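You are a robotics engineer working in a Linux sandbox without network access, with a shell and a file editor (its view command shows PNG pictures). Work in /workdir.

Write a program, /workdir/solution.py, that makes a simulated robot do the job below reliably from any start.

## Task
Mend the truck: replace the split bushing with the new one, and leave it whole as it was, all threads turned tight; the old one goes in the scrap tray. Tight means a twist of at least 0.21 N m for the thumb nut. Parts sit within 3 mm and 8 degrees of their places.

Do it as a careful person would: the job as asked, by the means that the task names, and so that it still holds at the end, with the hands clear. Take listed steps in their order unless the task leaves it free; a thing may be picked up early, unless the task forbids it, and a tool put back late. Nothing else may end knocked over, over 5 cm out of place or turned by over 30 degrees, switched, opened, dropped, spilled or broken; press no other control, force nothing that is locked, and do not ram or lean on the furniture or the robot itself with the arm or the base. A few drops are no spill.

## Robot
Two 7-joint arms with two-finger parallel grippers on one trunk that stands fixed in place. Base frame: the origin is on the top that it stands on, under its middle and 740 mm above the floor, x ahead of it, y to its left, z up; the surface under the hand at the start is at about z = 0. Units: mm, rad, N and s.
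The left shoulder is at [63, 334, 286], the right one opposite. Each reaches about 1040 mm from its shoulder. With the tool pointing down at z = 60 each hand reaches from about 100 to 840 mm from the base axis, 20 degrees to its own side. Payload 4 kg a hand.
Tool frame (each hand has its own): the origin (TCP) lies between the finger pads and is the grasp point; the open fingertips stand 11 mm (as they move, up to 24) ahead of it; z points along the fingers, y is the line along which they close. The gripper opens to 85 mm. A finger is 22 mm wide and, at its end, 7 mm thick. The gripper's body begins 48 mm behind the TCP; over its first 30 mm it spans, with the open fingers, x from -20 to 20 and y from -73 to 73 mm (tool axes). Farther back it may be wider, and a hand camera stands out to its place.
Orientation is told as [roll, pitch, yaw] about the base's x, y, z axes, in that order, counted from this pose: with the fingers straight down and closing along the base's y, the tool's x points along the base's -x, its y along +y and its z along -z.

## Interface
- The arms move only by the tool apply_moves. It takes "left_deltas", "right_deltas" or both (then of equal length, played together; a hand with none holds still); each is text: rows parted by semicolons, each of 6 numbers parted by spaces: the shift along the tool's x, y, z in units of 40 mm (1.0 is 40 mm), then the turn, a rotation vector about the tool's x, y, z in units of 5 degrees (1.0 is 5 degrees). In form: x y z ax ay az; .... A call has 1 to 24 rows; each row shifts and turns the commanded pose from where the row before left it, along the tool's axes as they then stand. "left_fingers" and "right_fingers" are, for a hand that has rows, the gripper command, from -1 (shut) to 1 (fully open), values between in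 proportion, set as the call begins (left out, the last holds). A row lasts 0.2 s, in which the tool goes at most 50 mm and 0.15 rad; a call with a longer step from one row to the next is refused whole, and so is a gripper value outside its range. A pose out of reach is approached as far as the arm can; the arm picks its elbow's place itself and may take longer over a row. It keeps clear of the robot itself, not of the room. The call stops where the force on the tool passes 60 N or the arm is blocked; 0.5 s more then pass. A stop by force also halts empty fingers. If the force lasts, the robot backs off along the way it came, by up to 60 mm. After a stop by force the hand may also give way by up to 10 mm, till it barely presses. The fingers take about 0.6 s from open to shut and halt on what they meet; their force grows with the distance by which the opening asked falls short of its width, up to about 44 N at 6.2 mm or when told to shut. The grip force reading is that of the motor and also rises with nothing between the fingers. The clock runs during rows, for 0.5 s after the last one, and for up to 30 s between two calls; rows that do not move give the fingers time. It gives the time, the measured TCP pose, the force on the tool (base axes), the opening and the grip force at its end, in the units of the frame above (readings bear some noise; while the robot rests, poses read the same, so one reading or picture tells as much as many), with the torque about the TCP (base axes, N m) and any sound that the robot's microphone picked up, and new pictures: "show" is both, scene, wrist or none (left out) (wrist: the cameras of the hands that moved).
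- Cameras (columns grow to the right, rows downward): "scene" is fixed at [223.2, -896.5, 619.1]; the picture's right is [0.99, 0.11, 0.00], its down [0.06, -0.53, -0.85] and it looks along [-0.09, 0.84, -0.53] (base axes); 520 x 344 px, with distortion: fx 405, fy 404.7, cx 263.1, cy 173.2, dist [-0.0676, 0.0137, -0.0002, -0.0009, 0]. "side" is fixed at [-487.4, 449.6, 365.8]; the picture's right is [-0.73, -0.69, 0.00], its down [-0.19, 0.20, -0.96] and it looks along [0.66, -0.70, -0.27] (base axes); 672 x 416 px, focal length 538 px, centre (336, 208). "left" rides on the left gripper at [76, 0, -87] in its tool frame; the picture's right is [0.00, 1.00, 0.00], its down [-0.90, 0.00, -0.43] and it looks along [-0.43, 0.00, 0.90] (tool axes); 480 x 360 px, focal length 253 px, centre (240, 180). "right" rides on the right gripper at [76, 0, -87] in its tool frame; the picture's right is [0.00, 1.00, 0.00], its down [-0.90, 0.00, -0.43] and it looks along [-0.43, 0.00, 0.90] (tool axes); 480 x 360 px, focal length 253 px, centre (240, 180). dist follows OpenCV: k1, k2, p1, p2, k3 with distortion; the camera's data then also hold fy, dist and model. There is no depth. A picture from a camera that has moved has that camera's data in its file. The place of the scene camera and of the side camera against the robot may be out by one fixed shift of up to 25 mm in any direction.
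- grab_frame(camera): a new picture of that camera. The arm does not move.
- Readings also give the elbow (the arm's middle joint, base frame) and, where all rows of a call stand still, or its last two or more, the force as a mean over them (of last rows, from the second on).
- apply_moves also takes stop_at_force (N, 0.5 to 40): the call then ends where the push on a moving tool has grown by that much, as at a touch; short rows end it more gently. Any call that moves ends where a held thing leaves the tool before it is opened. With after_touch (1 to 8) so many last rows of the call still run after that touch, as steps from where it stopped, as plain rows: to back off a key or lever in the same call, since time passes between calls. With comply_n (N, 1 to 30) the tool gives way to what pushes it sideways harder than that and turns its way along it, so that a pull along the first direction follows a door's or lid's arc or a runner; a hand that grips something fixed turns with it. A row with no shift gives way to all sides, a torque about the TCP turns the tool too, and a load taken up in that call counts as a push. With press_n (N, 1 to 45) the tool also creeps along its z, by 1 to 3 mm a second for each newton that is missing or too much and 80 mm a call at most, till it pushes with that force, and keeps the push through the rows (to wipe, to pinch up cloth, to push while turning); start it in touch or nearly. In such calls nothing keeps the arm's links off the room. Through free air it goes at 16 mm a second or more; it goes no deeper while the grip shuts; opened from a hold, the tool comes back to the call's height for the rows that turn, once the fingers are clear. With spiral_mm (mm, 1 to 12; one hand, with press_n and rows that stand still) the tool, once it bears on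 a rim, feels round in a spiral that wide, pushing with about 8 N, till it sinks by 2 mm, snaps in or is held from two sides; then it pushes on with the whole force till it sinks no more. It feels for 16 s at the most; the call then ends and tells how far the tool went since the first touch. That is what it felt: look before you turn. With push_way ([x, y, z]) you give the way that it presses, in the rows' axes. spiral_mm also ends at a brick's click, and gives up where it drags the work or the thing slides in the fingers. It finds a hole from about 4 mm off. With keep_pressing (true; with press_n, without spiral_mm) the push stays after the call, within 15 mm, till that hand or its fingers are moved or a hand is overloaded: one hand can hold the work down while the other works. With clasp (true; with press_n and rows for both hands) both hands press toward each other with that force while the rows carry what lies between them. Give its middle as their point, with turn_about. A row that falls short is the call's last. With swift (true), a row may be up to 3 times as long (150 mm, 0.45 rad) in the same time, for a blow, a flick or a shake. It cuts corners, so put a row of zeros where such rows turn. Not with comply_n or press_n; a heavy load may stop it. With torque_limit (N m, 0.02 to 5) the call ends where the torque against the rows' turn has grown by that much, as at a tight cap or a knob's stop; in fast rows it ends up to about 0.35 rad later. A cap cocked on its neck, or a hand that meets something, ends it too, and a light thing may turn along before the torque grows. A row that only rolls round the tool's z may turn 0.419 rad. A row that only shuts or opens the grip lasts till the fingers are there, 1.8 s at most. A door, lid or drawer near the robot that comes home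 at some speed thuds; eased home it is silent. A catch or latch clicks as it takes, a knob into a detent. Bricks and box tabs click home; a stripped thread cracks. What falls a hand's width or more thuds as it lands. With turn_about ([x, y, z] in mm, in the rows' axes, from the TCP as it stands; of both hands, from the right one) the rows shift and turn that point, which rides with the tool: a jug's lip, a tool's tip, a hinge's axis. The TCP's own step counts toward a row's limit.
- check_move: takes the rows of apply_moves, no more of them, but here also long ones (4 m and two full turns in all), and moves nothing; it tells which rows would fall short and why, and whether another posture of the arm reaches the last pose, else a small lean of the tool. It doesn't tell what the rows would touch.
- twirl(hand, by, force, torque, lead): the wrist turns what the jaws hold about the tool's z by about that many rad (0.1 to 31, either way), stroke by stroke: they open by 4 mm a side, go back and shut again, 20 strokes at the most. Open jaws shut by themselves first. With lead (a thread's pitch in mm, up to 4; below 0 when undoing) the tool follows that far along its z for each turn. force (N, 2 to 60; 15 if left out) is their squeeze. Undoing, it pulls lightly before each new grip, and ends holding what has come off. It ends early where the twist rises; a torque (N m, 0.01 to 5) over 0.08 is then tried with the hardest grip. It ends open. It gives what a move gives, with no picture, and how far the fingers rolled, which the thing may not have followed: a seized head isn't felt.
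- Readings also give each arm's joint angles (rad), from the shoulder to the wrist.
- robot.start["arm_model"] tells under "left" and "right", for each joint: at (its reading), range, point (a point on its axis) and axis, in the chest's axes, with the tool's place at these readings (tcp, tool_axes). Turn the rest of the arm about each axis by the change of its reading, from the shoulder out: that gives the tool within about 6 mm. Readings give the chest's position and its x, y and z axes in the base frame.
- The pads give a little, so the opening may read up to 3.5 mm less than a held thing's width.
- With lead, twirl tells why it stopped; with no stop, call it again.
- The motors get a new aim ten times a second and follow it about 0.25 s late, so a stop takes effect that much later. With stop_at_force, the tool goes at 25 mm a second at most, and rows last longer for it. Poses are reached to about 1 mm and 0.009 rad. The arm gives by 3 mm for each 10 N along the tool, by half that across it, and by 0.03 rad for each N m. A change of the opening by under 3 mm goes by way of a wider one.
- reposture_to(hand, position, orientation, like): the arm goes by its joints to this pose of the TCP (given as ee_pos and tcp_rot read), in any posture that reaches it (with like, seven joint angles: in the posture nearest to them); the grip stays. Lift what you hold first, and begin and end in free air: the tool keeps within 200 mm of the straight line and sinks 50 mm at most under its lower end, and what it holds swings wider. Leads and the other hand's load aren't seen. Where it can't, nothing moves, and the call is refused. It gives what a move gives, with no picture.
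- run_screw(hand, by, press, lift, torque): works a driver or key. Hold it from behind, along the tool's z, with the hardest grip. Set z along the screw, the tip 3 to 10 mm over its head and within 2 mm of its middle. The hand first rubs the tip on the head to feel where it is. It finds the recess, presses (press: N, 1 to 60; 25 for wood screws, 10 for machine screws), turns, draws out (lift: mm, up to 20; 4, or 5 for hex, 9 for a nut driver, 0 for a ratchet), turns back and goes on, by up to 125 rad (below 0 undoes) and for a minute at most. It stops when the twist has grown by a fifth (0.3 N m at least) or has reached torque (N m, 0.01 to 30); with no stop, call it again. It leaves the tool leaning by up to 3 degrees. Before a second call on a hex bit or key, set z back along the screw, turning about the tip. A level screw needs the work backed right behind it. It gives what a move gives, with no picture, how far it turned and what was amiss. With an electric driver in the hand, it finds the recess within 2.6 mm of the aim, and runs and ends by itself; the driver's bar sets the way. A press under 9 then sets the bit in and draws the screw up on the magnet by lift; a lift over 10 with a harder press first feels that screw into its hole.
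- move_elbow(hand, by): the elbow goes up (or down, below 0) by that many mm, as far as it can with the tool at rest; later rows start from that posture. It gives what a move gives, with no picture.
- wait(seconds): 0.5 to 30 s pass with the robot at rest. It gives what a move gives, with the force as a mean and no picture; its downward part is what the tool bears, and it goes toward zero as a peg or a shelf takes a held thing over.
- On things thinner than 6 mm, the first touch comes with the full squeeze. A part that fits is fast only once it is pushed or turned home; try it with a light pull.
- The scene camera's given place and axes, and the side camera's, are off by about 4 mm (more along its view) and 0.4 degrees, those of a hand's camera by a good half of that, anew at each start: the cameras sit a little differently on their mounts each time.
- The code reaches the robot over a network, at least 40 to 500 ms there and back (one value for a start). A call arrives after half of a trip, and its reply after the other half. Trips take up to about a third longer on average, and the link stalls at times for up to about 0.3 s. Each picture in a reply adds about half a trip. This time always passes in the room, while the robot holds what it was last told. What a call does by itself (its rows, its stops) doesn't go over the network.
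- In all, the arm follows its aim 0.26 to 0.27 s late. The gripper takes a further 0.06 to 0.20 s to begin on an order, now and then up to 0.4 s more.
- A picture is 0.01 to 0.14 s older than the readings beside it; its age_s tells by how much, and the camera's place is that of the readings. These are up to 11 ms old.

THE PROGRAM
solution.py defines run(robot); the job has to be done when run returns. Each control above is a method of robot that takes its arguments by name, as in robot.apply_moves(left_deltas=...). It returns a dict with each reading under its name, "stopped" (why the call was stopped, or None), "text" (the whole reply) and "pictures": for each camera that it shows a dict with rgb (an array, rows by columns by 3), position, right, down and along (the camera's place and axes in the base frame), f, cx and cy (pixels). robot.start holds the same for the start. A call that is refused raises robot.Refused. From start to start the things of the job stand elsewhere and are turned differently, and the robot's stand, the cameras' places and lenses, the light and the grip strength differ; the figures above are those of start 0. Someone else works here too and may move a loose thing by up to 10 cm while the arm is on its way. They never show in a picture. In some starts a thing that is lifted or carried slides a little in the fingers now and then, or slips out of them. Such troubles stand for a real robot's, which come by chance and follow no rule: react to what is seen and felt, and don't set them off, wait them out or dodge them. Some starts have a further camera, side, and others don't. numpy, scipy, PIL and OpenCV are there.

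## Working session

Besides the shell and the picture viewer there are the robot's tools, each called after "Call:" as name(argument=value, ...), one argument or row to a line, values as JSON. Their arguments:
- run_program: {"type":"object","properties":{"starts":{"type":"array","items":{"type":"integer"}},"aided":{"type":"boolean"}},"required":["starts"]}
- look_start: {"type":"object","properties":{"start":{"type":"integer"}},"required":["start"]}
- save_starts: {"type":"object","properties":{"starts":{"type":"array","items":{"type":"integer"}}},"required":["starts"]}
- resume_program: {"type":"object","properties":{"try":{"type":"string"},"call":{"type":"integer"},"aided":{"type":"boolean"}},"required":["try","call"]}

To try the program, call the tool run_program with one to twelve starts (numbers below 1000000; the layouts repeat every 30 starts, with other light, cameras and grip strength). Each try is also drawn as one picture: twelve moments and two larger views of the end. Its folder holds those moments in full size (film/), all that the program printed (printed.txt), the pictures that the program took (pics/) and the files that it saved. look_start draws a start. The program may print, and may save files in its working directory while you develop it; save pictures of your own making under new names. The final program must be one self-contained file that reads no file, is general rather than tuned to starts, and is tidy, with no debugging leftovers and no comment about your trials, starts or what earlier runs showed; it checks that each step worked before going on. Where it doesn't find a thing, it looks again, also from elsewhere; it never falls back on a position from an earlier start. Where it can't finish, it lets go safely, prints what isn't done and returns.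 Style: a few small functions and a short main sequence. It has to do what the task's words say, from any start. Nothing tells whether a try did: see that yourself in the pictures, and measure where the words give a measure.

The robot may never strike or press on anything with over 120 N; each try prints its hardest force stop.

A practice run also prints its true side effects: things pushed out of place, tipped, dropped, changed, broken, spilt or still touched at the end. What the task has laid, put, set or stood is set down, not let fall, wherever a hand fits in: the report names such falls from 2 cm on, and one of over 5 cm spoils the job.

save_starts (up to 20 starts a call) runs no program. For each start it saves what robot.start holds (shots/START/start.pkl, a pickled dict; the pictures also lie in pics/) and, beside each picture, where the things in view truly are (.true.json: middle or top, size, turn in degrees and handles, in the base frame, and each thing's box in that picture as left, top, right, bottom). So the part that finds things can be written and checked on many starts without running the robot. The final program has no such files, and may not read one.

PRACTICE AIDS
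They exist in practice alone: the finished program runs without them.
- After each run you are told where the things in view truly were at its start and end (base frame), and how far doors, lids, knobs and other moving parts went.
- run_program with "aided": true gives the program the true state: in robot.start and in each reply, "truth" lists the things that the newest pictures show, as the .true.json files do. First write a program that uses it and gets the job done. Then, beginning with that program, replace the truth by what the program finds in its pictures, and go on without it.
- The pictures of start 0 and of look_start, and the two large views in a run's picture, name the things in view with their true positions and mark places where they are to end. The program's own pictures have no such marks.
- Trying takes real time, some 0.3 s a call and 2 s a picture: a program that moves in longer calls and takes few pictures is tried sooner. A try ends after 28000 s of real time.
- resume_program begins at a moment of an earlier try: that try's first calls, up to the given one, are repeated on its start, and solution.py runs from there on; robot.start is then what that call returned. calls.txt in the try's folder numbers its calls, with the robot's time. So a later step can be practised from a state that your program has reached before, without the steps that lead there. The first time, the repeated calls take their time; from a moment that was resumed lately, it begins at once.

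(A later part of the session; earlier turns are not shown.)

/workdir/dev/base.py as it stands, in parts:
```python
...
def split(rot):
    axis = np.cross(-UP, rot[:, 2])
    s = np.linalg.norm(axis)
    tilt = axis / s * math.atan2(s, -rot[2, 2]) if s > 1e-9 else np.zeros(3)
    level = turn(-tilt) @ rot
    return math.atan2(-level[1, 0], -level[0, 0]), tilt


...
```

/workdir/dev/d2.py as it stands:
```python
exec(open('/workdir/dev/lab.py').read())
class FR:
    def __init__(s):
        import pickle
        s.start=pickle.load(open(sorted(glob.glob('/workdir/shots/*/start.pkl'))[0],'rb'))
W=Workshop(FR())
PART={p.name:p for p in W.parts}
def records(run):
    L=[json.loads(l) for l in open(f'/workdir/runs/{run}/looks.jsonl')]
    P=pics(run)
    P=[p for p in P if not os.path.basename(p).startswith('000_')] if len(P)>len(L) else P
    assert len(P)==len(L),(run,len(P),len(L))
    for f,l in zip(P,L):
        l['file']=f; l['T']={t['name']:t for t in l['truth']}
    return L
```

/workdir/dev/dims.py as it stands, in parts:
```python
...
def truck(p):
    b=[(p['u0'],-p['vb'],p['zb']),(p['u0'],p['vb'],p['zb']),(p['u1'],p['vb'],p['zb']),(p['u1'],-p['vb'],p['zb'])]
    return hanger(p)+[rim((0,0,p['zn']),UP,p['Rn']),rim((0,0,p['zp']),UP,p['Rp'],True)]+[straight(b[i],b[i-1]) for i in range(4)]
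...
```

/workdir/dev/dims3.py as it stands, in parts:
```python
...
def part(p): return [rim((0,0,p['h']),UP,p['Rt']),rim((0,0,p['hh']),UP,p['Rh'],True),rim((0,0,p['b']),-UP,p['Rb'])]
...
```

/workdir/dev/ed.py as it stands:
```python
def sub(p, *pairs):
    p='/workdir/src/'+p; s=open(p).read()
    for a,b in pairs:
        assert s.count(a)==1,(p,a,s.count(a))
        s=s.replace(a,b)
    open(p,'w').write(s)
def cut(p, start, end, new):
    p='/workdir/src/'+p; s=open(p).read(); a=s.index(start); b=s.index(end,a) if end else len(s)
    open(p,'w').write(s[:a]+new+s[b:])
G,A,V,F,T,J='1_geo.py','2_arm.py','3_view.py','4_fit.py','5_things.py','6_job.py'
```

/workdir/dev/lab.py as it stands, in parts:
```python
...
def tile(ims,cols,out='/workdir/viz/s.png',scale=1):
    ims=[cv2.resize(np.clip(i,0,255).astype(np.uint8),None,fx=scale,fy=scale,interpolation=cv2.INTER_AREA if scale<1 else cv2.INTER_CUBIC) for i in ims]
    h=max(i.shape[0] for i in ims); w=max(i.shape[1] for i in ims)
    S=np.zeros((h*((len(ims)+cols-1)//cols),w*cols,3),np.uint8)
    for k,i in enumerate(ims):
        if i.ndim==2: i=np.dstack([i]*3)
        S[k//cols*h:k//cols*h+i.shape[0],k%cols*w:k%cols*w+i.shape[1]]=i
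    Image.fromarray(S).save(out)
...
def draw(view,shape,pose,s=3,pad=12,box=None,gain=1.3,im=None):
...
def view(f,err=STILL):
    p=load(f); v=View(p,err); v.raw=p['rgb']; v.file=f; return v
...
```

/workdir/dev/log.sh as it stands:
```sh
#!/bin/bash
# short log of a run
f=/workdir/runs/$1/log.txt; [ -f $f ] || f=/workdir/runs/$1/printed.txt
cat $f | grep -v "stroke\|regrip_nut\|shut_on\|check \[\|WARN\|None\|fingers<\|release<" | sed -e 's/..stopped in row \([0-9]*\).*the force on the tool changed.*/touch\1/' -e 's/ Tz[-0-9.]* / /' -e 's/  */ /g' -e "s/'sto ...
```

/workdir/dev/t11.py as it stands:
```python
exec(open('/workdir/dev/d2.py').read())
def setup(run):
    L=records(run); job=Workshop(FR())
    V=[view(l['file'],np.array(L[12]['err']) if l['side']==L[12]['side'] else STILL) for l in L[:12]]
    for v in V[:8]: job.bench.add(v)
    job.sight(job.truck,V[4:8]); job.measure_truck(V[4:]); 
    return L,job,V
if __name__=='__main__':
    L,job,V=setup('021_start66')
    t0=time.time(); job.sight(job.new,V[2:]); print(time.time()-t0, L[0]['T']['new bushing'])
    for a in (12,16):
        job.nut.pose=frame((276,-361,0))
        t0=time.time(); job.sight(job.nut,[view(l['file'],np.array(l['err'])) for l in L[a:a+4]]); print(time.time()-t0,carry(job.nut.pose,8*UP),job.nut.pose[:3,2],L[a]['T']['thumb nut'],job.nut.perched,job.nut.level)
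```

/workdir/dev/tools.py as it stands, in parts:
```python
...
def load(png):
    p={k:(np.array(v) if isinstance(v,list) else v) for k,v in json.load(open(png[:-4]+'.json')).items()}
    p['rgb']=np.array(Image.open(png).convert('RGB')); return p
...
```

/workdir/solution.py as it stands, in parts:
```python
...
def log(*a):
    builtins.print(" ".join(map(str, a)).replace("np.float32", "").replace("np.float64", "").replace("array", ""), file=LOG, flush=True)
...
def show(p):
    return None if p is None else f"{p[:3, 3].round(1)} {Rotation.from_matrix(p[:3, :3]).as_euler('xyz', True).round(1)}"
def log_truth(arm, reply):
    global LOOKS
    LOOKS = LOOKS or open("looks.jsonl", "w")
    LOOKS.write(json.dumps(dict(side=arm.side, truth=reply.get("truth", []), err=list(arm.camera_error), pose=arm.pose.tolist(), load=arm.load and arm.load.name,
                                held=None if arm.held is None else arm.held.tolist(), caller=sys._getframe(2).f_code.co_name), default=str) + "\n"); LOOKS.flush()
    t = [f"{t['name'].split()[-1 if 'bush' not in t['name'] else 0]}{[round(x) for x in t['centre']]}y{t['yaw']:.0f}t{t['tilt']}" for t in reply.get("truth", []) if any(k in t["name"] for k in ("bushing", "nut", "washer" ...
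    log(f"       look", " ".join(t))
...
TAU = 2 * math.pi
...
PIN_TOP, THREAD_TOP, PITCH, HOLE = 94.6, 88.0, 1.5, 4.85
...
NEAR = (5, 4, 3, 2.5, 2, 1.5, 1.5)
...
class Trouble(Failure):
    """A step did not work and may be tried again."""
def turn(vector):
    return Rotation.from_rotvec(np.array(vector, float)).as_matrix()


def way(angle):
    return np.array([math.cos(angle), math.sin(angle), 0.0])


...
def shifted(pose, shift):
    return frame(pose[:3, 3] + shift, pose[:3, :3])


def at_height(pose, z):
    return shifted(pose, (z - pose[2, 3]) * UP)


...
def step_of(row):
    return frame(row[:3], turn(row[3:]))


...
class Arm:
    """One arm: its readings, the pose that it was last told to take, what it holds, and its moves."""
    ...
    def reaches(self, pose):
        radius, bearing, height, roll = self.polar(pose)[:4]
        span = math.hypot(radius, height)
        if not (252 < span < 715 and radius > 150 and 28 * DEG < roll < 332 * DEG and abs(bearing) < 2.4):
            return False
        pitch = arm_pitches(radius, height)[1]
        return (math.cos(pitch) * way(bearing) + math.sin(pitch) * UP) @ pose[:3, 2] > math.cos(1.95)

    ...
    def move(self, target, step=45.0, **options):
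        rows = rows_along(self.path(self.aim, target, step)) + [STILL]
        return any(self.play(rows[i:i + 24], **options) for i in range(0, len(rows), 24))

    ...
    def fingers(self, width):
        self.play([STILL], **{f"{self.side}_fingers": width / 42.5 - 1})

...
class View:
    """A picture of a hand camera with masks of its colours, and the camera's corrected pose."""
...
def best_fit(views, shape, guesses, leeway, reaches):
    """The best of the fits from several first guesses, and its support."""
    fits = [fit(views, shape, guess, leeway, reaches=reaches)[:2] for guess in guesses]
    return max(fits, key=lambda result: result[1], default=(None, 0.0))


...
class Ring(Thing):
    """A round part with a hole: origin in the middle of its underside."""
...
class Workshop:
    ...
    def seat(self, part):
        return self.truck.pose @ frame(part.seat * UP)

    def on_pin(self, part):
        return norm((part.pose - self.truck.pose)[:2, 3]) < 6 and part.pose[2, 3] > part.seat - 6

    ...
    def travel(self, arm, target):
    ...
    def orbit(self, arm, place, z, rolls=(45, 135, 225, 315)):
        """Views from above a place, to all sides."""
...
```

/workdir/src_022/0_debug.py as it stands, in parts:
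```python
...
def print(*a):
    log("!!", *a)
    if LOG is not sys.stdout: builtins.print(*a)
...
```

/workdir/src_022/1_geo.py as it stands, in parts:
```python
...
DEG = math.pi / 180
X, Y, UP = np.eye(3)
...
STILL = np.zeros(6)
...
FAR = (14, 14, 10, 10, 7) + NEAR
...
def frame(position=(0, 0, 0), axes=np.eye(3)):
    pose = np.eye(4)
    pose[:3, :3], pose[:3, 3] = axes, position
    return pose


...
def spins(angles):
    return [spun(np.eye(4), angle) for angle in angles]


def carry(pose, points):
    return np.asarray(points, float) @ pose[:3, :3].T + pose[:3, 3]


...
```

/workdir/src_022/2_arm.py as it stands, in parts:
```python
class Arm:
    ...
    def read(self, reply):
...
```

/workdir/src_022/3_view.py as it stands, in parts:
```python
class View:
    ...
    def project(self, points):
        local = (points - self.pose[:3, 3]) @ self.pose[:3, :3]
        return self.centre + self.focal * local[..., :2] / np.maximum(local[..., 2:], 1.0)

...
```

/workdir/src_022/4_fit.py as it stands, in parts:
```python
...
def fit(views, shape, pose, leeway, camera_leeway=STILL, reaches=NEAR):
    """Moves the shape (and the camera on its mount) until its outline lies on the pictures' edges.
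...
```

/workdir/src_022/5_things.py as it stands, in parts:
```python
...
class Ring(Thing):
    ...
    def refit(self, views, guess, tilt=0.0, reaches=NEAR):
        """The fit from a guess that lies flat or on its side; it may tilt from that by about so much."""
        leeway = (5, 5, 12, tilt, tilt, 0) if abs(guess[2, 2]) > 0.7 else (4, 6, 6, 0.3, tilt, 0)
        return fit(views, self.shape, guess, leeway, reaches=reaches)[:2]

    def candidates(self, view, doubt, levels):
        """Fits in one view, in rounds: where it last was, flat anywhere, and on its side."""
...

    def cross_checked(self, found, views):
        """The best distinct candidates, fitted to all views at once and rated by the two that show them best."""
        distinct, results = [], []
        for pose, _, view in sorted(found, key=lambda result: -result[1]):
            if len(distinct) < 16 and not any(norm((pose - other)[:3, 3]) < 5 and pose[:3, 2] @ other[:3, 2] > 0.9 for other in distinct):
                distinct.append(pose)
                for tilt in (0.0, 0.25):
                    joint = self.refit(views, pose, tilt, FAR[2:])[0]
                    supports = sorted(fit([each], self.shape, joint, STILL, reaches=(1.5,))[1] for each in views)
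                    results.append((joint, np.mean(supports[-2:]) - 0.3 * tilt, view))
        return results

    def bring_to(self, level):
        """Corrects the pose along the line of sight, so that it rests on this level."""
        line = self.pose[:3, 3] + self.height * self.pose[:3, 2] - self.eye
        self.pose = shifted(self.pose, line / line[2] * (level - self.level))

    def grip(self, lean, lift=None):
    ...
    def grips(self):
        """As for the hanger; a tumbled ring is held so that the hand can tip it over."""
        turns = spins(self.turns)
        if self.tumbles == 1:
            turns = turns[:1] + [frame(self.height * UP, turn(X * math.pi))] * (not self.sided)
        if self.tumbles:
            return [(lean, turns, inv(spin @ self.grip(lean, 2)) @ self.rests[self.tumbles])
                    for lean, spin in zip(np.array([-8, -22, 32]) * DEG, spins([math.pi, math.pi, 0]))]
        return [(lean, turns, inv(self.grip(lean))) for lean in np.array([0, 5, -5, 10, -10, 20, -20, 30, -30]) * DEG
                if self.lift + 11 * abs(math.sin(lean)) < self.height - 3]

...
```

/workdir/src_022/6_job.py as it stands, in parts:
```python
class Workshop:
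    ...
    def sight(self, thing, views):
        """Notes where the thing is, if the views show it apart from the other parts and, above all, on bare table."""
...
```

```bash
cd /workdir && grep -B5 -A1 "Trying again" runs/023_start74/log.txt | cut -c1-220; for s in 78 80; do echo "#### $s"; dev/log.sh 023_start$s | grep -v "orbit" | grep -B9 -A7 "Trying again" | cut -c1-200; done
```

```text
 383.0 pick<take            r  4 [ 502.7 -611.2   40.9] e[-0.1  0.2 -0.7] y30.0 t5.1 F[-0.4  0.   0.1] Tz0.01 w41.9 sw18 j[-15, 50, 26, 87, -19, 50, -104]  
 384.5 pick<take            r  3 [ 502.5 -611.2   34.7] e[-0.3  0.2 -0.9] y30.0 t5.1 F[-0.5 -0.5  0. ] Tz-0.04 w41.9 sw19 j[-15, 50, 26, 87, -20, 49, -104]  
 390.4 fingers<shut_on      r  1 [ 503.  -611.6   35.3] e[ 0.3 -0.3 -0. ] y30.0 t5.1 F[-0.2 -0.7  0.5] Tz0.05 w31.2 sw18 j[-15, 50, 26, 87, -19, 49, -104]  
 391.8 fingers<release      r  1 [ 503.  -611.6   35.2] e[ 0.3 -0.3 -0.1] y30.0 t5.1 F[-0.3 -0.8  0.1] Tz-0.01 w42.4 sw18 j[-15, 50, 26, 87, -19, 49, -104]  
 393.8 release<miss         r  5 [ 502.4 -610.4   96.4] e[-0.3  0.9  1.1] y30.1 t5.1 F[ 0.7  0.  -0.3] Tz-0.01 w42.4 sw18 j[-14, 45, 28, 85, -17, 57, -105]  
!! Trying again: the fingers have missed the new bushing.
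       check [ 501.  -612.5  170. ] [-180.     0.  -167.6] every row is in reach
#### 78
 423.6 travel<hover_over r 21 [ 305.4 -491. 275.4] e[-0.8 -1. -0.6] y60.0 t12.4 F[-0.4 0.3 0. ] w41.7 
 429.9 travel<hover_over r 24 [ 306.6 -490.3 136.6] e[ 0.4 -0.2 1.6] y60.1 t12.4 F[ 0.4 -0.5 0.1] w41.7 
 432.4 travel<hover_over r 7 [ 305.7 -489.8 101.7] e[-0.6 0.3 1.4] y60.1 t12.4 F[-0.3 -0.3 0.3] w41.7 
 look new[276, -360, 48]y138t0 hanger[296, -508, 28]y-30t25 cone[601, -421, 6]y-58t0 washer[440, -322, 3]y31t0 nut[500, -380, 8]y-166t0 split[31, -140, 12]y107t0
 find wheel hanger in 1: [0.88, 0.88, 0.69, 0.29, 0.29] [ 288.5 -521.8 7.2] [ -0.1 -25.2 60.3]
 435.6 pick<take r 3 [ 308.4 -486. 75.3] e[-0.7 -0.6 0.9] y60.1 t12.8 F[ 1.2 -1. 0.1] w35.6 
 436.7 pick<take r 2 [ 309.3 -484.8 75.3] e[0.2 0.6 0.9] y60.2 t12.8 F[-0.4 0.5 0.3] w35.6 
 439.4 pick<take r 10 [ 313.3 -478.5 41.1] e[ 0.4 0.5 -0.1] y60.1 t12.8 F[ 0.4 -0.1 -0.4] w35.6 
 442.8 slide<pick r 7 [ 313.8 -478.1 66.7] e[0.7 0.7 0.5] y60.2 t12.4 F[-0.1 0.8 -0.6] w14.9 H[32.2 0.9 32.5]t25 
!! Trying again: the wheel hanger has slipped out of the fingers.
 look new[276, -360, 48]y138t0 hanger[301, -499, 28]y-30t25 cone[601, -421, 6]y-58t0 washer[440, -322, 3]y31t0 nut[500, -380, 8]y-166t0 split[31, -140, 12]y107t0
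 look new[276, -360, 48]y138t0 hanger[301, -499, 28]y-30t25 cone[601, -421, 6]y-58t0 washer[440, -322, 3]y31t0 nut[500, -380, 8]y-166t0 split[31, -140, 12]y107t0
 find wheel hanger in 2: [0.93, 0.86, 0.77, 0.69, 0.4, 0.4] [ 293.1 -513.7 7.7] [ 0.3 -25.2 60. ]
 chosen, cost 380, clash 40 0 top 260 legs 3 way 0
 459.2 travel<hover_over r 3 [ 288.6 -520.8 260.1] e[-0.5 0.6 0.3] y-84.7 t0.2 F[-1. 0.7 -0.5] w35.4 
 464.8 travel<hover_over r 24 [ 309.3 -486.4 258.5] e[-0.5 -0.9 -0.7] y76.4 t11.9 F[ 0.6 -0.4 0.6] w35.4 
 466.1 travel<hover_over r 3 [ 310.7 -483.4 259.8] e[-0.6 -0.5 0.3] y60.1 t12.8 F[ 0.1 -0.2 0.3] w35.4 
--
 look new[276, -360, 48]y138t0 hanger[294, -343, 66]y-45t3 cone[601, -421, 6]y-58t0 washer[440, -322, 3]y31t0 nut[500, -380, 8]y-166t0 split[31, -140, 12]y107t0
 find cone bushing in 1: [0.92, 0.91, 0.61, 0.52] [ 601. -420.3 0.9] [0. 0. 0.]
 519.0 sound<pick r 3 [ 603.5 -418.8 60.4] e[ 0.7 0.4 -0.4] y30.2 t5.0 F[-0.5 -0.5 0. ] w41.8 
 522.2 slide<sound r 12 [ 602. -418.2 23. ] e[-0.9 1.1 3.7] y30.2 t5.0 F[ 1.4 -0.4 -0.4] w41.8 touch12
 523.4 slide<sound r 2 [ 602.1 -418.3 23. ] e[-0.3 0. 3.7] y30.2 t5.0 F[-0.6 0.1 0.7] w41.8 touch2
 level 0.9 -> -0.3
 524.9 pick<take r 4 [ 604.4 -419.4 31.4] e[ 1.2 -0.4 -0.3] y30.2 t4.9 F[-0.1 0.5 0.1] w41.8 
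 526.0 pick<take r 2 [ 602.7 -418.9 30.9] e[-0.5 0.1 -0.8] y30.2 t5.0 F[ 0.4 -0.1 -0.2] w41.8 
 527.4 pick<take r 3 [ 603.1 -418.9 25.2] e[-0.1 0.1 -0.5] y30.2 t5.0 F[-0.2 -0.5 0.5] w41.8 
!! Trying again: the fingers have missed the cone bushing.
 look new[276, -360, 48]y138t0 hanger[294, -343, 66]y-45t3 cone[649, -433, 6]y-51t0 washer[440, -322, 3]y31t0 nut[500, -380, 8]y-166t0 split[31, -140, 12]y107t0
 look new[276, -360, 48]y138t0 hanger[294, -343, 66]y-45t3 cone[649, -433, 6]y-51t0 washer[440, -322, 3]y31t0 nut[500, -380, 8]y-166t0 split[31, -140, 12]y107t0
 look new[276, -360, 48]y138t0 hanger[294, -343, 66]y-45t3 cone[649, -433, 6]y-51t0 washer[440, -322, 3]y31t0 nut[500, -380, 8]y-166t0 split[31, -140, 12]y107t0
 look new[276, -360, 48]y138t0 hanger[294, -343, 66]y-45t3 cone[649, -433, 6]y-51t0 washer[440, -322, 3]y31t0 nut[500, -380, 8]y-166t0 split[31, -140, 12]y107t0
 find cone bushing in 4: [0.99, 0.98, 0.9, 0.9, 0.67, 0.65] [ 649.2 -432.7 0.7] [0. 0. 0.]
 chosen, cost 10, clash 0 0 top 170 legs 3 way 0
 556.9 travel<hover_over r 3 [ 649.2 -433.9 170.7] e[-1.1 0.6 0.6] y-59.9 t5.0 F[-0.6 0.1 0.2] w42.0 
#### 80
 194.8 travel<hover_over l 4 [ 138.3 -148.4 156.3] e[-1.8 1.3 -1.1] y179.7 t0.2 F[-0.2 1.1 -1.2] w41.8 
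 196.7 pick<take l 3 [ 140.5 -148.9 131.7] e[0.4 0.8 0.3] y179.7 t0.1 F[ 0.5 -0.1 0.5] w41.8 
 199.3 pick<take l 10 [ 140.9 -150.4 97.9] e[ 0.8 -0.7 0.5] y-179.9 t0.1 F[ 0.1 -0.5 -0.5] w41.8 
 202.7 slide<pick l 8 [ 140.1 -149.7 132.1] e[-0.3 0.2 0.9] y-179.9 t0.1 F[ 0.8 -0.1 -0.1] w26.6 H[-0.1 0.3 21.1]t3 
 chosen, cost 50, clash 0 0 top 161 legs 3 way 0
 204.5 travel<park l 2 [ 140.3 -149.5 162.5] e[0. 0.3 1.1] y-179.9 t0.0 F[0. 0. 0.9] w26.6 H[-0.3 0.5 21.5]t3 
 208.8 travel<park l 9 [ 216.4 -301.2 149.7] e[-24. 38.1 3.3] y-132.4 t0.3 F[-0.1 0.4 -0.5] w26.6 H[-0.8 0.2 21.7]t3 ['left hand out of reach, approached as far as the arm can: row 7 (row 7: the arm w
 209.6 travel<park l 3 [ 216.1 -301.3 149.6] e[-24.3 38. 3.2] y-132.5 t0.3 F[ 0.1 -0.2 -0.4] w26.6 H[-0.5 0.3 21.6]t3 ['left hand out of reach, approached as far as the arm can: row 1 (row 1: the arm 
 210.4 travel<park l 3 [ 216.1 -301.3 149.6] e[-24.3 38. 3.2] y-132.5 t0.3 F[0.3 0.2 0.3] w26.6 H[-0.5 0.3 21.6]t3 ['left hand out of reach, approached as far as the arm can: row 1 (row 1: the arm wou
!! Trying again: the left hand does not get to [ 240. -339. 146.].
 chosen, cost 59, clash 0 0 top 150 legs 5 way 0
 214.6 travel<park l 6 [ 166.9 -108.4 147.8] e[-1.5 -0.2 -1.8] y-132.5 t0.3 F[ 0. -0.1 -0.4] w26.6 H[-0.3 0.4 21.8]t3 
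 217.9 travel<park l 0 [ 167.8 -108.5 149.2] e[-0.1 -0.3 0.1] y-132.6 t0.1 F[-0.4 0.4 -0.8] w26.6 H[-0.9 -0.3 21.2]t3 
 223.3 travel<park l 24 [ 187.7 -101.3 148.8] e[-0.5 0. -0.8] y30.0 t0.2 F[-0.2 -1.2 -0.8] w26.6 H[-1.2 -0.3 21.8]t3 
 224.1 travel<park l 1 [ 187.3 -101.3 148.8] e[-0.8 0. -0.6] y30.1 t0.2 F[ 0.9 -0.2 -0.6] w26.6 H[-0.7 -0. 21.8]t3 
 227.2 travel<park l 0 [ 188.2 -101.6 149.5] e[ 0.1 -0.3 0.1] y29.8 t0.1 F[-0.2 0.4 -0.1] w26.6 H[-0.9 0.1 21.5]t3 
 229.4 travel<park l 7 [ 257.4 -341.9 119.2] e[-1.9 -1.5 -0.4] y29.8 t0.2 F[-0.2 -0.6 -0.6] w26.6 H[-0.4 -0.4 21.2]t3 
```

```bash
cd /workdir && for f in runs/0{19,20,21,23}_*/log.txt; do grep -B3 -h "slipped out" $f | grep "^ *[0-9]" | awk -v f=$f '{a[NR]=$0} /left the tool/{print f, $0}' | sed -e 's/ e\[[^]]*\]//' -e 's/F\[.*H\[/H[/' -e 's/  */ /g' -e "s/runs.//" -e "s/.log.txt//" | cut -c1-150; done; grep -c "slipped out" runs/0{19,20,21,23}_*/log.txt | grep -v ":0" | tr '\n' ' '; grep -h "has slid" runs/0{19,20,21,23}_*/log.txt
```

```text
020_start39 507.0 travel<park r 21 [ 318.6 -529.3 118.6] y41.1 t57.2 H[-57.4 -10.8 113.6]t0 ['stopped in row 20 (right hand): the held thing left the 
020_start39 529.9 slide<pick r 8 [ 276.9 -359.4 131.7] y45.0 t4.9 H[-2.2 0.3 54.7]t3 ['stopped in row 8 (right hand): the held thing left the tool; th
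020_start39 606.3 travel<park r 4 [ 285.6 -169.3 148.8] y-120.0 t30.0 H[ 61.9 2.5 129.2]t0 ['stopped in row 4 (right hand): the held thing left the to
021_start65 545.1 slide<pick r 7 [ 501. -383.4 56.2] y29.8 t0.2 H[-0.3 0.4 48.2]t0 ['stopped in row 7 (right hand): the held thing left the tool; the 
021_start66 199.4 travel<park r 2 [ 275.1 -360.4 169. ] y-68.1 t0.2 H[17.4 19.6 84. ]t163 ['stopped in row 2 (right hand): the held thing left the too
023_start72 626.5 travel<approach r 10 [ 310.8 -396.2 253.3] y44.9 t0.4 H[ 28.2 -86.8 249.9]t0 ['heard: thud', 'stopped in row 10 (right hand): the he
023_start72 1010.6 travel<approach r 4 [ 480.1 -498.1 169.2] y-60.2 t0.1 H[ 0.4 -20.3 161.2]t0 ['stopped in row 4 (right hand): the held thing left th
023_start84 226.2 slide<pick r 8 [ 278.7 -360.2 132.2] y-135.0 t4.9 H[ 2.4 -1.2 56.2]t3 ['stopped in row 8 (right hand): the held thing left the tool;
runs/019_start36/log.txt:1 runs/020_start39/log.txt:3 runs/021_start65/log.txt:1 runs/021_start66/log.txt:1 runs/023_start72/log.txt:2 runs/023_start78/log.txt:1 runs/023_start81/log.txt:1 runs/023_start84/log.txt:1 !! Trying again: the wheel hanger has slid in the fingers.
!! Trying again: the cone bushing has slid in the fingers.
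```

```bash
cd /workdir && cat dev/lab.py; cat dev/x3.py | head -40
```

```text
import sys, glob, json, os, time
sys.path.insert(0,'/workdir/dev')
from tools import load
from PIL import Image, ImageDraw
src=''.join(open(f).read() for f in sorted(glob.glob('/workdir/src/*.py')))
exec(compile(src,'src','exec'))
def pics(run, side='*'):
    return sorted(f for f in glob.glob(f'/workdir/runs/{run}/pics/*_{side}.png') if f.endswith(('left.png','right.png')))
def tile(ims,cols,out='/workdir/viz/s.png',scale=1):
    ims=[cv2.resize(np.clip(i,0,255).astype(np.uint8),None,fx=scale,fy=scale,interpolation=cv2.INTER_AREA if scale<1 else cv2.INTER_CUBIC) for i in ims]
    h=max(i.shape[0] for i in ims); w=max(i.shape[1] for i in ims)
    S=np.zeros((h*((len(ims)+cols-1)//cols),w*cols,3),np.uint8)
    for k,i in enumerate(ims):
        if i.ndim==2: i=np.dstack([i]*3)
        S[k//cols*h:k//cols*h+i.shape[0],k%cols*w:k%cols*w+i.shape[1]]=i
    Image.fromarray(S).save(out)
def label(im,t):
    im=np.ascontiguousarray(np.clip(im,0,255).astype(np.uint8)); cv2.putText(im,t,(3,14),0,0.45,(255,255,0),1); return im
def draw(view,shape,pose,s=3,pad=12,box=None,gain=1.3,im=None):
    pts,px,n=outline(view,shape,pose)
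    if box is None:
        lo=np.maximum(px.min(0)-pad,0).astype(int); hi=np.minimum(px.max(0)+pad,[480,360]).astype(int)
    else: lo,hi=np.array(box[:2]),np.array(box[2:])
    im=cv2.resize(view.raw[lo[1]:hi[1],lo[0]:hi[0]].astype(np.float32)*gain,None,fx=s,fy=s,interpolation=cv2.INTER_CUBIC)
    im=np.ascontiguousarray(np.clip(im,0,255).astype(np.uint8))
    for p in px:
        q=(p-lo+0.5)*s-0.5
        cv2.circle(im,(int(round(q[0])),int(round(q[1]))),1,(255,0,255),-1)
    return im
def view(f,err=STILL):
    p=load(f); v=View(p,err); v.raw=p['rgb']; v.file=f; return v
print=builtins.print


def wiggle(arm, radius, press):
    start = arm.aim
    places = [radius * min(i / 5, 1, (20 - i) / 2) * way(i * TAU / 8) - press * min(0.4 + i / 20, 1) * UP for i in range(1, 21)]
    poses = [start] + [shifted(start, place) for place in places]
    arm.play([row_between(p, q) for p, q in zip(poses, poses[1:])] + [STILL] * 3)


def run(robot):
    job = Mechanic(robot)
    job.survey()
    arm = job.arm
    for part in (job.nut, job.washer, job.cone):
        job.take(part)
        seat = arm.pose @ arm.held
        seen = part.in_hand(arm.look(), seat)
        k = 0
        for radius, press in ((1.5, 3), (2.2, 3), (2.2, 4.5)):
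            res = []
            for off in (0.9, 1.3, 1.7, 2.1, 2.6):
                k += 1
                arm.go(at_height(shifted(seat, off * way(2.4 * k)), PIN_TOP + 3) @ inv(arm.held), 4, within=0.7)
                touched = arm.feel(shifted(arm.aim, -8 * UP), 4, step=1.2)
                before, actual = arm.load_height(), norm((arm.pose @ arm.held - seat)[:2, 3])
                if touched:
                    wiggle(arm, radius, press)
                res.append(f"{actual:.1f}:{before - PIN_TOP:+.1f}>{arm.load_height() - PIN_TOP:+.1f} F{arm.force.round(0)}" if touched else f"{actual:.1f}:in")
                arm.slide(PIN_TOP + 3 - arm.load_height(), 12, 3)
            print(part.name, radius, press, " | ".join(res))
        arm.slide(12, 12, 4)
        job.park(part)
```

```bash
cd /workdir && cat > dev/t12.py <<'E'
exec(open('/workdir/dev/t11.py').read().split("if __name__")[0])
L,job,V=setup('021_start66')
t=L[16]['T']['thumb nut']; print({k:v for k,v in t.items() if k not in ('box',)})
ims=[]
for a in (12,16):
    job.nut.pose=frame((276,-361,0))
    vs=[view(l['file'],np.array(l['err'])) for l in L[a:a+4]]
    job.sight(job.nut,vs)
    for v in vs:
        c=v.project(np.array(t['centre'],float)).astype(int)
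        ims.append(draw(v,job.nut.shape,job.nut.pose,s=3,box=(max(c[0]-40,0),max(c[1]-40,0),c[0]+40,c[1]+40),gain=1.8))
tile(ims,4)
E
python dev/t12.py
```

```text
       find truck in 4: [0.88, 0.83, 0.8, 0.78, 0.71, 0.64] [ 276.4 -361.1    0. ] [ 0.   0.  45.2]
       truck [ 276.4 -361.3    0. ] [ 0.   0.  45.2] 0.8203944 [-0.04 -0.01  0.01] [ 0.    0.01 -0.02]
{'name': 'thumb nut', 'centre': [287.0, -337.0, 85.0], 'size': [30.0, 29.0, 16.0], 'yaw': -140.0, 'tilt': 163, 'foot_top_z': [72.0, 97.0]}
       find thumb nut in 4: [0.57, 0.56, 0.54, 0.52, 0.52, 0.47] [ 287.9 -336.7   71.5] [0. 0. 0.]
       find thumb nut in 4: [0.72, 0.72, 0.72, 0.71, 0.71, 0.71] [ 288.3 -336.6   69.4] [0. 0. 0.]
```

View /workdir/viz/s.png

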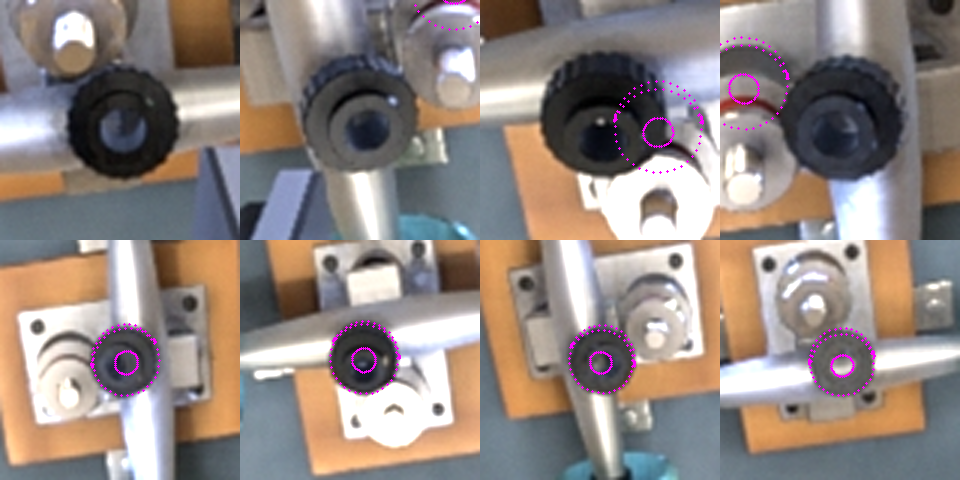

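```bash
cd /workdir && cat > dev/t12.py <<'E'
exec(open('/workdir/dev/t11.py').read().split("if __name__")[0])
L,job,V=setup('021_start66')
t=L[16]['T']['thumb nut']; nut=job.nut
ims=[]
for a in (12,16):
    vs=[view(l['file'],np.array(l['err'])) for l in L[a:a+4]]
    g=frame(np.array(t['centre'])-8*UP)@nut.rests[2]
    for tilt in (0,0.25):
        p,s=nut.refit(vs,g,tilt,FAR[2:])
        print(a,tilt,s,carry(p,8*UP),p[:3,2],[round(fit([v],nut.shape,p,STILL,reaches=(1.5,))[1],2) for v in vs])
    for v in vs:
        c=v.project(np.array(t['centre'],float)).astype(int)
        ims.append(draw(v,nut.shape,p,s=3,box=(max(c[0]-40,0),max(c[1]-40,0),c[0]+40,c[1]+40),gain=1.8))
    nut.pose=frame((276,-361,0))
    for v in vs:
        F=[r for rs in nut.candidates(v,lambda p:0,nut.levels) for r in rs]
        print('  ',[(carry(p,8*UP).round().tolist(),round(p[2,2]),round(s,2)) for p,s,_ in sorted(F,key=lambda r:-r[1])[:6]])
tile(ims,4)
E
python dev/t12.py
```

```text
       find truck in 4: [0.88, 0.83, 0.8, 0.78, 0.71, 0.64] [ 276.4 -361.1    0. ] [ 0.   0.  45.2]
       truck [ 276.4 -361.3    0. ] [ 0.   0.  45.2] 0.8203944 [-0.04 -0.01  0.01] [ 0.    0.01 -0.02]
12 0 0.5138531 [ 288.11 -336.56   82.18] [ 0.  0. -1.] [np.float32(0.47), np.float32(0.49), np.float32(0.65), np.float32(0.47)]
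12 0.25 0.6734464 [ 287.62 -337.11   83.03] [ 0.22  0.21 -0.95] [np.float32(0.61), np.float32(0.7), np.float32(0.73), np.float32(0.66)]
   [([280.0, -359.0, 60.0], 1, np.float32(0.7)), ([292.0, -333.0, 73.0], 1, np.float32(0.67)), ([303.0, -318.0, 40.0], 1, np.float32(0.66)), ([293.0, -332.0, 63.0], -1, np.float32(0.63)), ([334.0, -387.0, 6.0], -1, np.float32(0.57)), ([298.0, -328.0, 51.0], -1, np.float32(0.54))]
   [([272.0, -356.0, 57.0], 1, np.float32(0.67)), ([270.0, -307.0, 20.0], 1, np.float32(0.66)), ([268.0, -304.0, 12.0], 1, np.float32(0.62)), ([286.0, -339.0, 84.0], -1, np.float32(0.59)), ([267.0, -302.0, 9.0], -1, np.float32(0.58)), ([288.0, -347.0, 99.0], -1, np.float32(0.57))]
   [([287.0, -337.0, 77.0], 1, np.float32(0.72)), ([283.0, -340.0, 76.0], -1, np.float32(0.66)), ([283.0, -340.0, 76.0], -1, np.float32(0.66)), ([284.0, -340.0, 78.0], -1, np.float32(0.65)), ([284.0, -340.0, 78.0], -1, np.float32(0.64)), ([287.0, -337.0, 88.0], -1, np.float32(0.61))]
   [([306.0, -355.0, 19.0], 1, np.float32(0.67)), ([309.0, -357.0, 14.0], 1, np.float32(0.61)), ([289.0, -372.0, 19.0], -1, np.float32(0.61)), ([292.0, -375.0, 9.0], -1, np.float32(0.58)), ([292.0, -375.0, 9.0], -1, np.float32(0.58)), ([282.0, -336.0, 98.0], -1, np.float32(0.56))]
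16 0 0.704677 [ 288.17 -336.6    80.41] [ 0.  0. -1.] [np.float32(0.7), np.float32(0.75), np.float32(0.67), np.float32(0.68)]
16 0.25 0.7426109 [ 287.49 -337.41   84.87] [ 0.19  0.2  -0.96] [np.float32(0.79), np.float32(0.74), np.float32(0.73), np.float32(0.75)]
   [([299.0, -349.0, 2.0], 1, np.float32(0.78)), ([298.0, -349.0, 3.0], 1, np.float32(0.76)), ([296.0, -348.0, 17.0], 1, np.float32(0.75)), ([287.0, -337.0, 80.0], 1, np.float32(0.74)), ([286.0, -336.0, 89.0], 1, np.float32(0.74)), ([296.0, -348.0, 16.0], 1, np.float32(0.74))]
   [([270.0, -367.0, 39.0], 1, np.float32(0.8)), ([287.0, -337.0, 74.0], 1, np.float32(0.78)), ([286.0, -337.0, 69.0], 1, np.float32(0.77)), ([285.0, -337.0, 46.0], 1, np.float32(0.77)), ([285.0, -337.0, 46.0], 1, np.float32(0.77)), ([288.0, -336.0, 80.0], 1, np.float32(0.76))]
   [([289.0, -337.0, 78.0], 1, np.float32(0.8)), ([290.0, -341.0, 91.0], 1, np.float32(0.77)), ([287.0, -334.0, 69.0], 1, np.float32(0.74)), ([285.0, -322.0, 23.0], 1, np.float32(0.71)), ([284.0, -319.0, 11.0], 1, np.float32(0.65)), ([247.0, -297.0, 14.0], 0, np.float32(0.64))]
   [([290.0, -336.0, 73.0], 1, np.float32(0.85)), ([287.0, -338.0, 85.0], 1, np.float32(0.85)), ([289.0, -336.0, 77.0], 1, np.float32(0.83)), ([291.0, -334.0, 65.0], 1, np.float32(0.74)), ([280.0, -359.0, 50.0], -1, np.float32(0.68)), ([278.0, -360.0, 59.0], -1, np.float32(0.67))]
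```

View /workdir/viz/s.png

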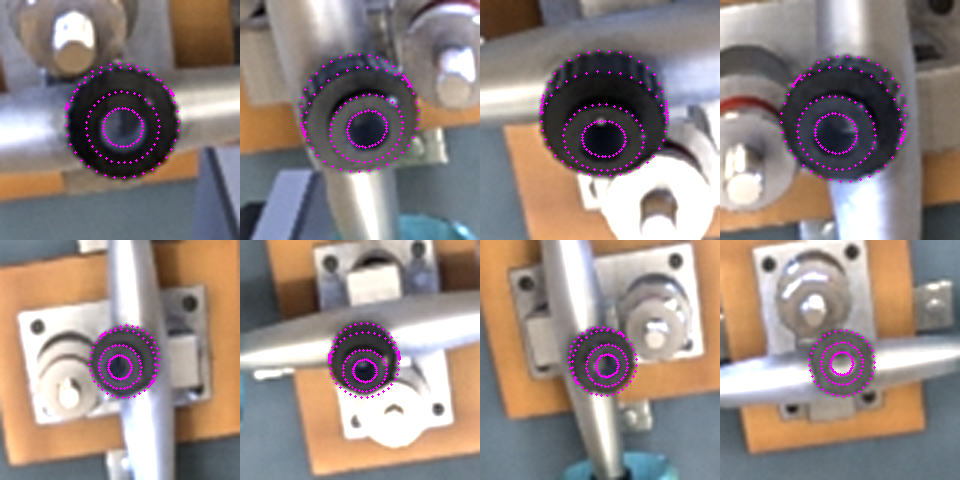

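```bash
cd /workdir && cat > /tmp/e.py <<'E'
exec(open('/workdir/dev/ed.py').read())
cut(T,'    def cross_checked','    def bring_to','''    def cross_checked(self, found, views):
        """The places on which most views agree, fitted to all at once, either way up and also askew."""
        middles = np.array([carry(pose, self.height / 2 * UP) for pose, _, _ in found]).reshape(-1, 3)
        near = norm((middles[:, None] - middles) * (1, 1, 0.5), axis=2) < 7
        votes = sum(np.max(near * [support * (seer is view) for _, support, seer in found], axis=1, initial=0) for view in views)
        distinct, results = [], []
        for i in np.argsort(-votes - [support for _, support, _ in found]):
            pose, _, view = found[i]
            if len(distinct) < 10 and not any(near[i, j] and abs(pose[:3, 2] @ found[j][0][:3, 2]) > 0.9 for j in distinct):
                distinct.append(i)
                for side, tilt in itertools.product(self.rests[:3 if self.sided else 1:2], (0.0, 0.25)):
                    joint = self.refit(views, pose @ side, tilt, FAR[2:])[0]
                    supports = sorted(self.refit([each], joint, None)[1] for each in views)
                    results.append((joint, np.mean(supports[-2:]) - 0.2 * tilt, view))
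        return results

''')
sub(T,('''supports = sorted(self.refit([each], joint, None)[1] for each in views)''','''supports = sorted(fit([each], self.shape, joint, STILL, reaches=(1.5,))[1] for each in views)'''),
('''        turns = spins(self.turns)
        if self.tumbles == 1:''','''        turns = spins(np.arange(24) * 15 * DEG)
        if self.tumbles == 1:'''))
E
python /tmp/e.py && python dev/t11.py
```

```text
       find truck in 4: [0.88, 0.83, 0.8, 0.78, 0.71, 0.64] [ 276.4 -361.1    0. ] [ 0.   0.  45.2]
       truck [ 276.4 -361.3    0. ] [ 0.   0.  45.2] 0.8203944 [-0.04 -0.01  0.01] [ 0.    0.01 -0.02]
       find new bushing in 10: [0.93, 0.92, 0.88, 0.88, 0.77, 0.75] [ 413.7 -554.6    0. ] [0. 0. 0.]
5.925541162490845 {'name': 'new bushing', 'centre': [412.0, -555.0, 8.0], 'size': [25.0, 24.0, 15.0], 'yaw': 170.0, 'tilt': 0, 'foot_top_z': [0.0, 15.0]}
       find thumb nut in 4: [0.57, 0.56, 0.55, 0.49, 0.48, 0.47] [ 285.9 -338.8   90.7] [167.7  12.1 178.7]
6.428022146224976 [ 276. -361.    8.] [0. 0. 1.] {'name': 'thumb nut', 'centre': [287.0, -337.0, 85.0], 'size': [30.0, 29.0, 16.0], 'yaw': -140.0, 'tilt': 163, 'foot_top_z': [72.0, 97.0]} False 0.0
       find thumb nut in 4: [0.73, 0.72, 0.71, 0.71, 0.69, 0.67] [ 288.3 -336.7   69.3] [ 0. -0.  0.]
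6.746547698974609 [ 288.27 -336.72   77.26] [-0.  0.  1.] {'name': 'thumb nut', 'centre': [287.0, -337.0, 85.0], 'size': [30.0, 29.0, 16.0], 'yaw': -140.0, 'tilt': 163, 'foot_top_z': [72.0, 97.0]} True 69.2608489442458
```

```bash
cd /workdir && cat > dev/x4.py <<'E'


RNG = None
SEEN = {}


def truth_of(name):
    return SEEN.get(name)


_look = Arm.look
def look(self):
    reply = self.robot.grab_frame(camera=self.side)
    log_truth(self, reply)
    for t in reply.get("truth", []):
        SEEN[t["name"]] = t
    return View(reply["pictures"][self.side], self.camera_error)
Arm.look = look

_play = Arm.play
def play(self, rows, **options):
    fuse = getattr(self, "fuse", None)
    if fuse is not None and self.load and not options and np.any(rows):
        pose = self.aim
        for i, row in enumerate(rows):
            for part_of in (0.33, 0.66, 1.0):
                here = pose @ step_of(row * part_of)
                if fuse(here @ self.held):
                    self.fuse = None
                    _play(self, list(rows[:i]) + [row * part_of, STILL])
                    width = self.load.width
                    log("   DROP", self.load.name, (self.pose @ self.held)[:3, 3].round())
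                    SEEN.pop(self.load.name, None)
                    self.fingers(width + 5)
                    self.fingers(width - 9)
                    raise Trouble("drop went unnoticed")
            pose = pose @ step_of(row)
    return _play(self, rows, **options)
Arm.play = play


class Test(Mechanic):
    def locate(self, part):
        arm = self.arm
        if part is self.hanger or not FORCE_TRUTH:
            super().locate(part)
            return self.judge(part, True)
        place = part.pose[:3, 3]
        close = list(self.orbit(arm, place, 170))
        high = list(self.orbit(arm, place, 330))
        found = self.sight(part, close) or self.sight(part, high)
        if not self.judge(part, found):
            t = truth_of(part.name)
            if t is None:
                return super().locate(part)
            guesses = [frame(t["centre"], turn(UP * yaw) @ turn(Y * t["tilt"] * DEG)) @ frame(-part.height / 2 * UP) for yaw in Ring.turns]
            part.pose = best_fit(close + high, part.shape, guesses, (1, 1, 1, 0.1, 0.1, 0), NEAR)[0] if 2 < t["tilt"] < 178 else guesses[0]
            part.eye = part.pose[:3, 3] + 100 * UP
        if self.on_pin(part):
            part.pose = at_height(self.seat(part), np.clip(part.pose[2, 3], part.seat, PIN_TOP))

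    def judge(self, part, found):
        t = truth_of(part.name)
        if t is None:
            log("   JUDGE", part.name, "no truth", found)
            return False
        if part is self.hanger:
            log("   JUDGE hanger", t["centre"], t["yaw"], t["tilt"], show(part.pose))
            return True
        middle, tilt = carry(part.pose, part.height / 2 * UP), math.acos(np.clip(part.pose[2, 2], -1, 1)) / DEG
        good = found and norm(middle - t["centre"]) < 5 and min(abs(tilt - t["tilt"]), abs(180 - tilt - t["tilt"]) if not part.sided else 999) < 15
        log("   JUDGE", "ok " if good else "BAD", part.name, carry(inv(self.truck.pose), t["centre"]).round(), "tilt", t["tilt"], "| seen", found, (middle - t["centre"]).round(), round(tilt))
        return good

    def arm_fuse(self, part):
        gap, pin, leaving = RNG.uniform(4, 40), self.truck.pose[:3, 3], self.on_pin(part)
        def fuse(pose):
            away = norm((pose[:3, 3] - pin)[:2])
            return pose[2, 3] > PIN_TOP + 3 and (away > gap if leaving else away < gap)
        self.arm.fuse = fuse

    def take(self, part):
        leaving = self.on_pin(part)
        super().take(part)
        if self.budget > 0 and (part is not self.hanger or HANGER):
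            self.budget -= 1
            pin, gap = self.truck.pose[:3, 3], RNG.uniform(3, 40)
            goal = pin + gap * way(RNG.uniform(0, TAU)) + RNG.uniform(110, 200) * UP
            base = self.seat(part) @ spins(part.pin_turns)[0] @ inv(self.arm.held) if not leaving else self.arm.aim
            target = shifted(base, goal - (base @ self.arm.held)[:3, 3])
            if not self.arm.reaches(target):
                target = shifted(self.arm.aim, goal - (self.arm.aim @ self.arm.held)[:3, 3])
            if self.arm.reaches(target):
                self.travel(self.arm, target)
                self.arm.fuse = lambda pose: True
                self.arm.move(shifted(self.arm.aim, UP))

    def transfer(self, part, put):
        self.budget = DROPS
        super().transfer(part, put)


FORCE_TRUTH, HANGER, DROPS = True, False, 1
_run = run
def run(robot):
    global RNG, Mechanic
    RNG = np.random.default_rng(int(abs(robot.start["pictures"]["left"]["rgb"].sum())))
    Mechanic = Test
    _run(robot)
E
cat src/*.py dev/x4.py > solution.py; python -c "import ast;ast.parse(open('solution.py').read())"
```

```text
(no output)
```

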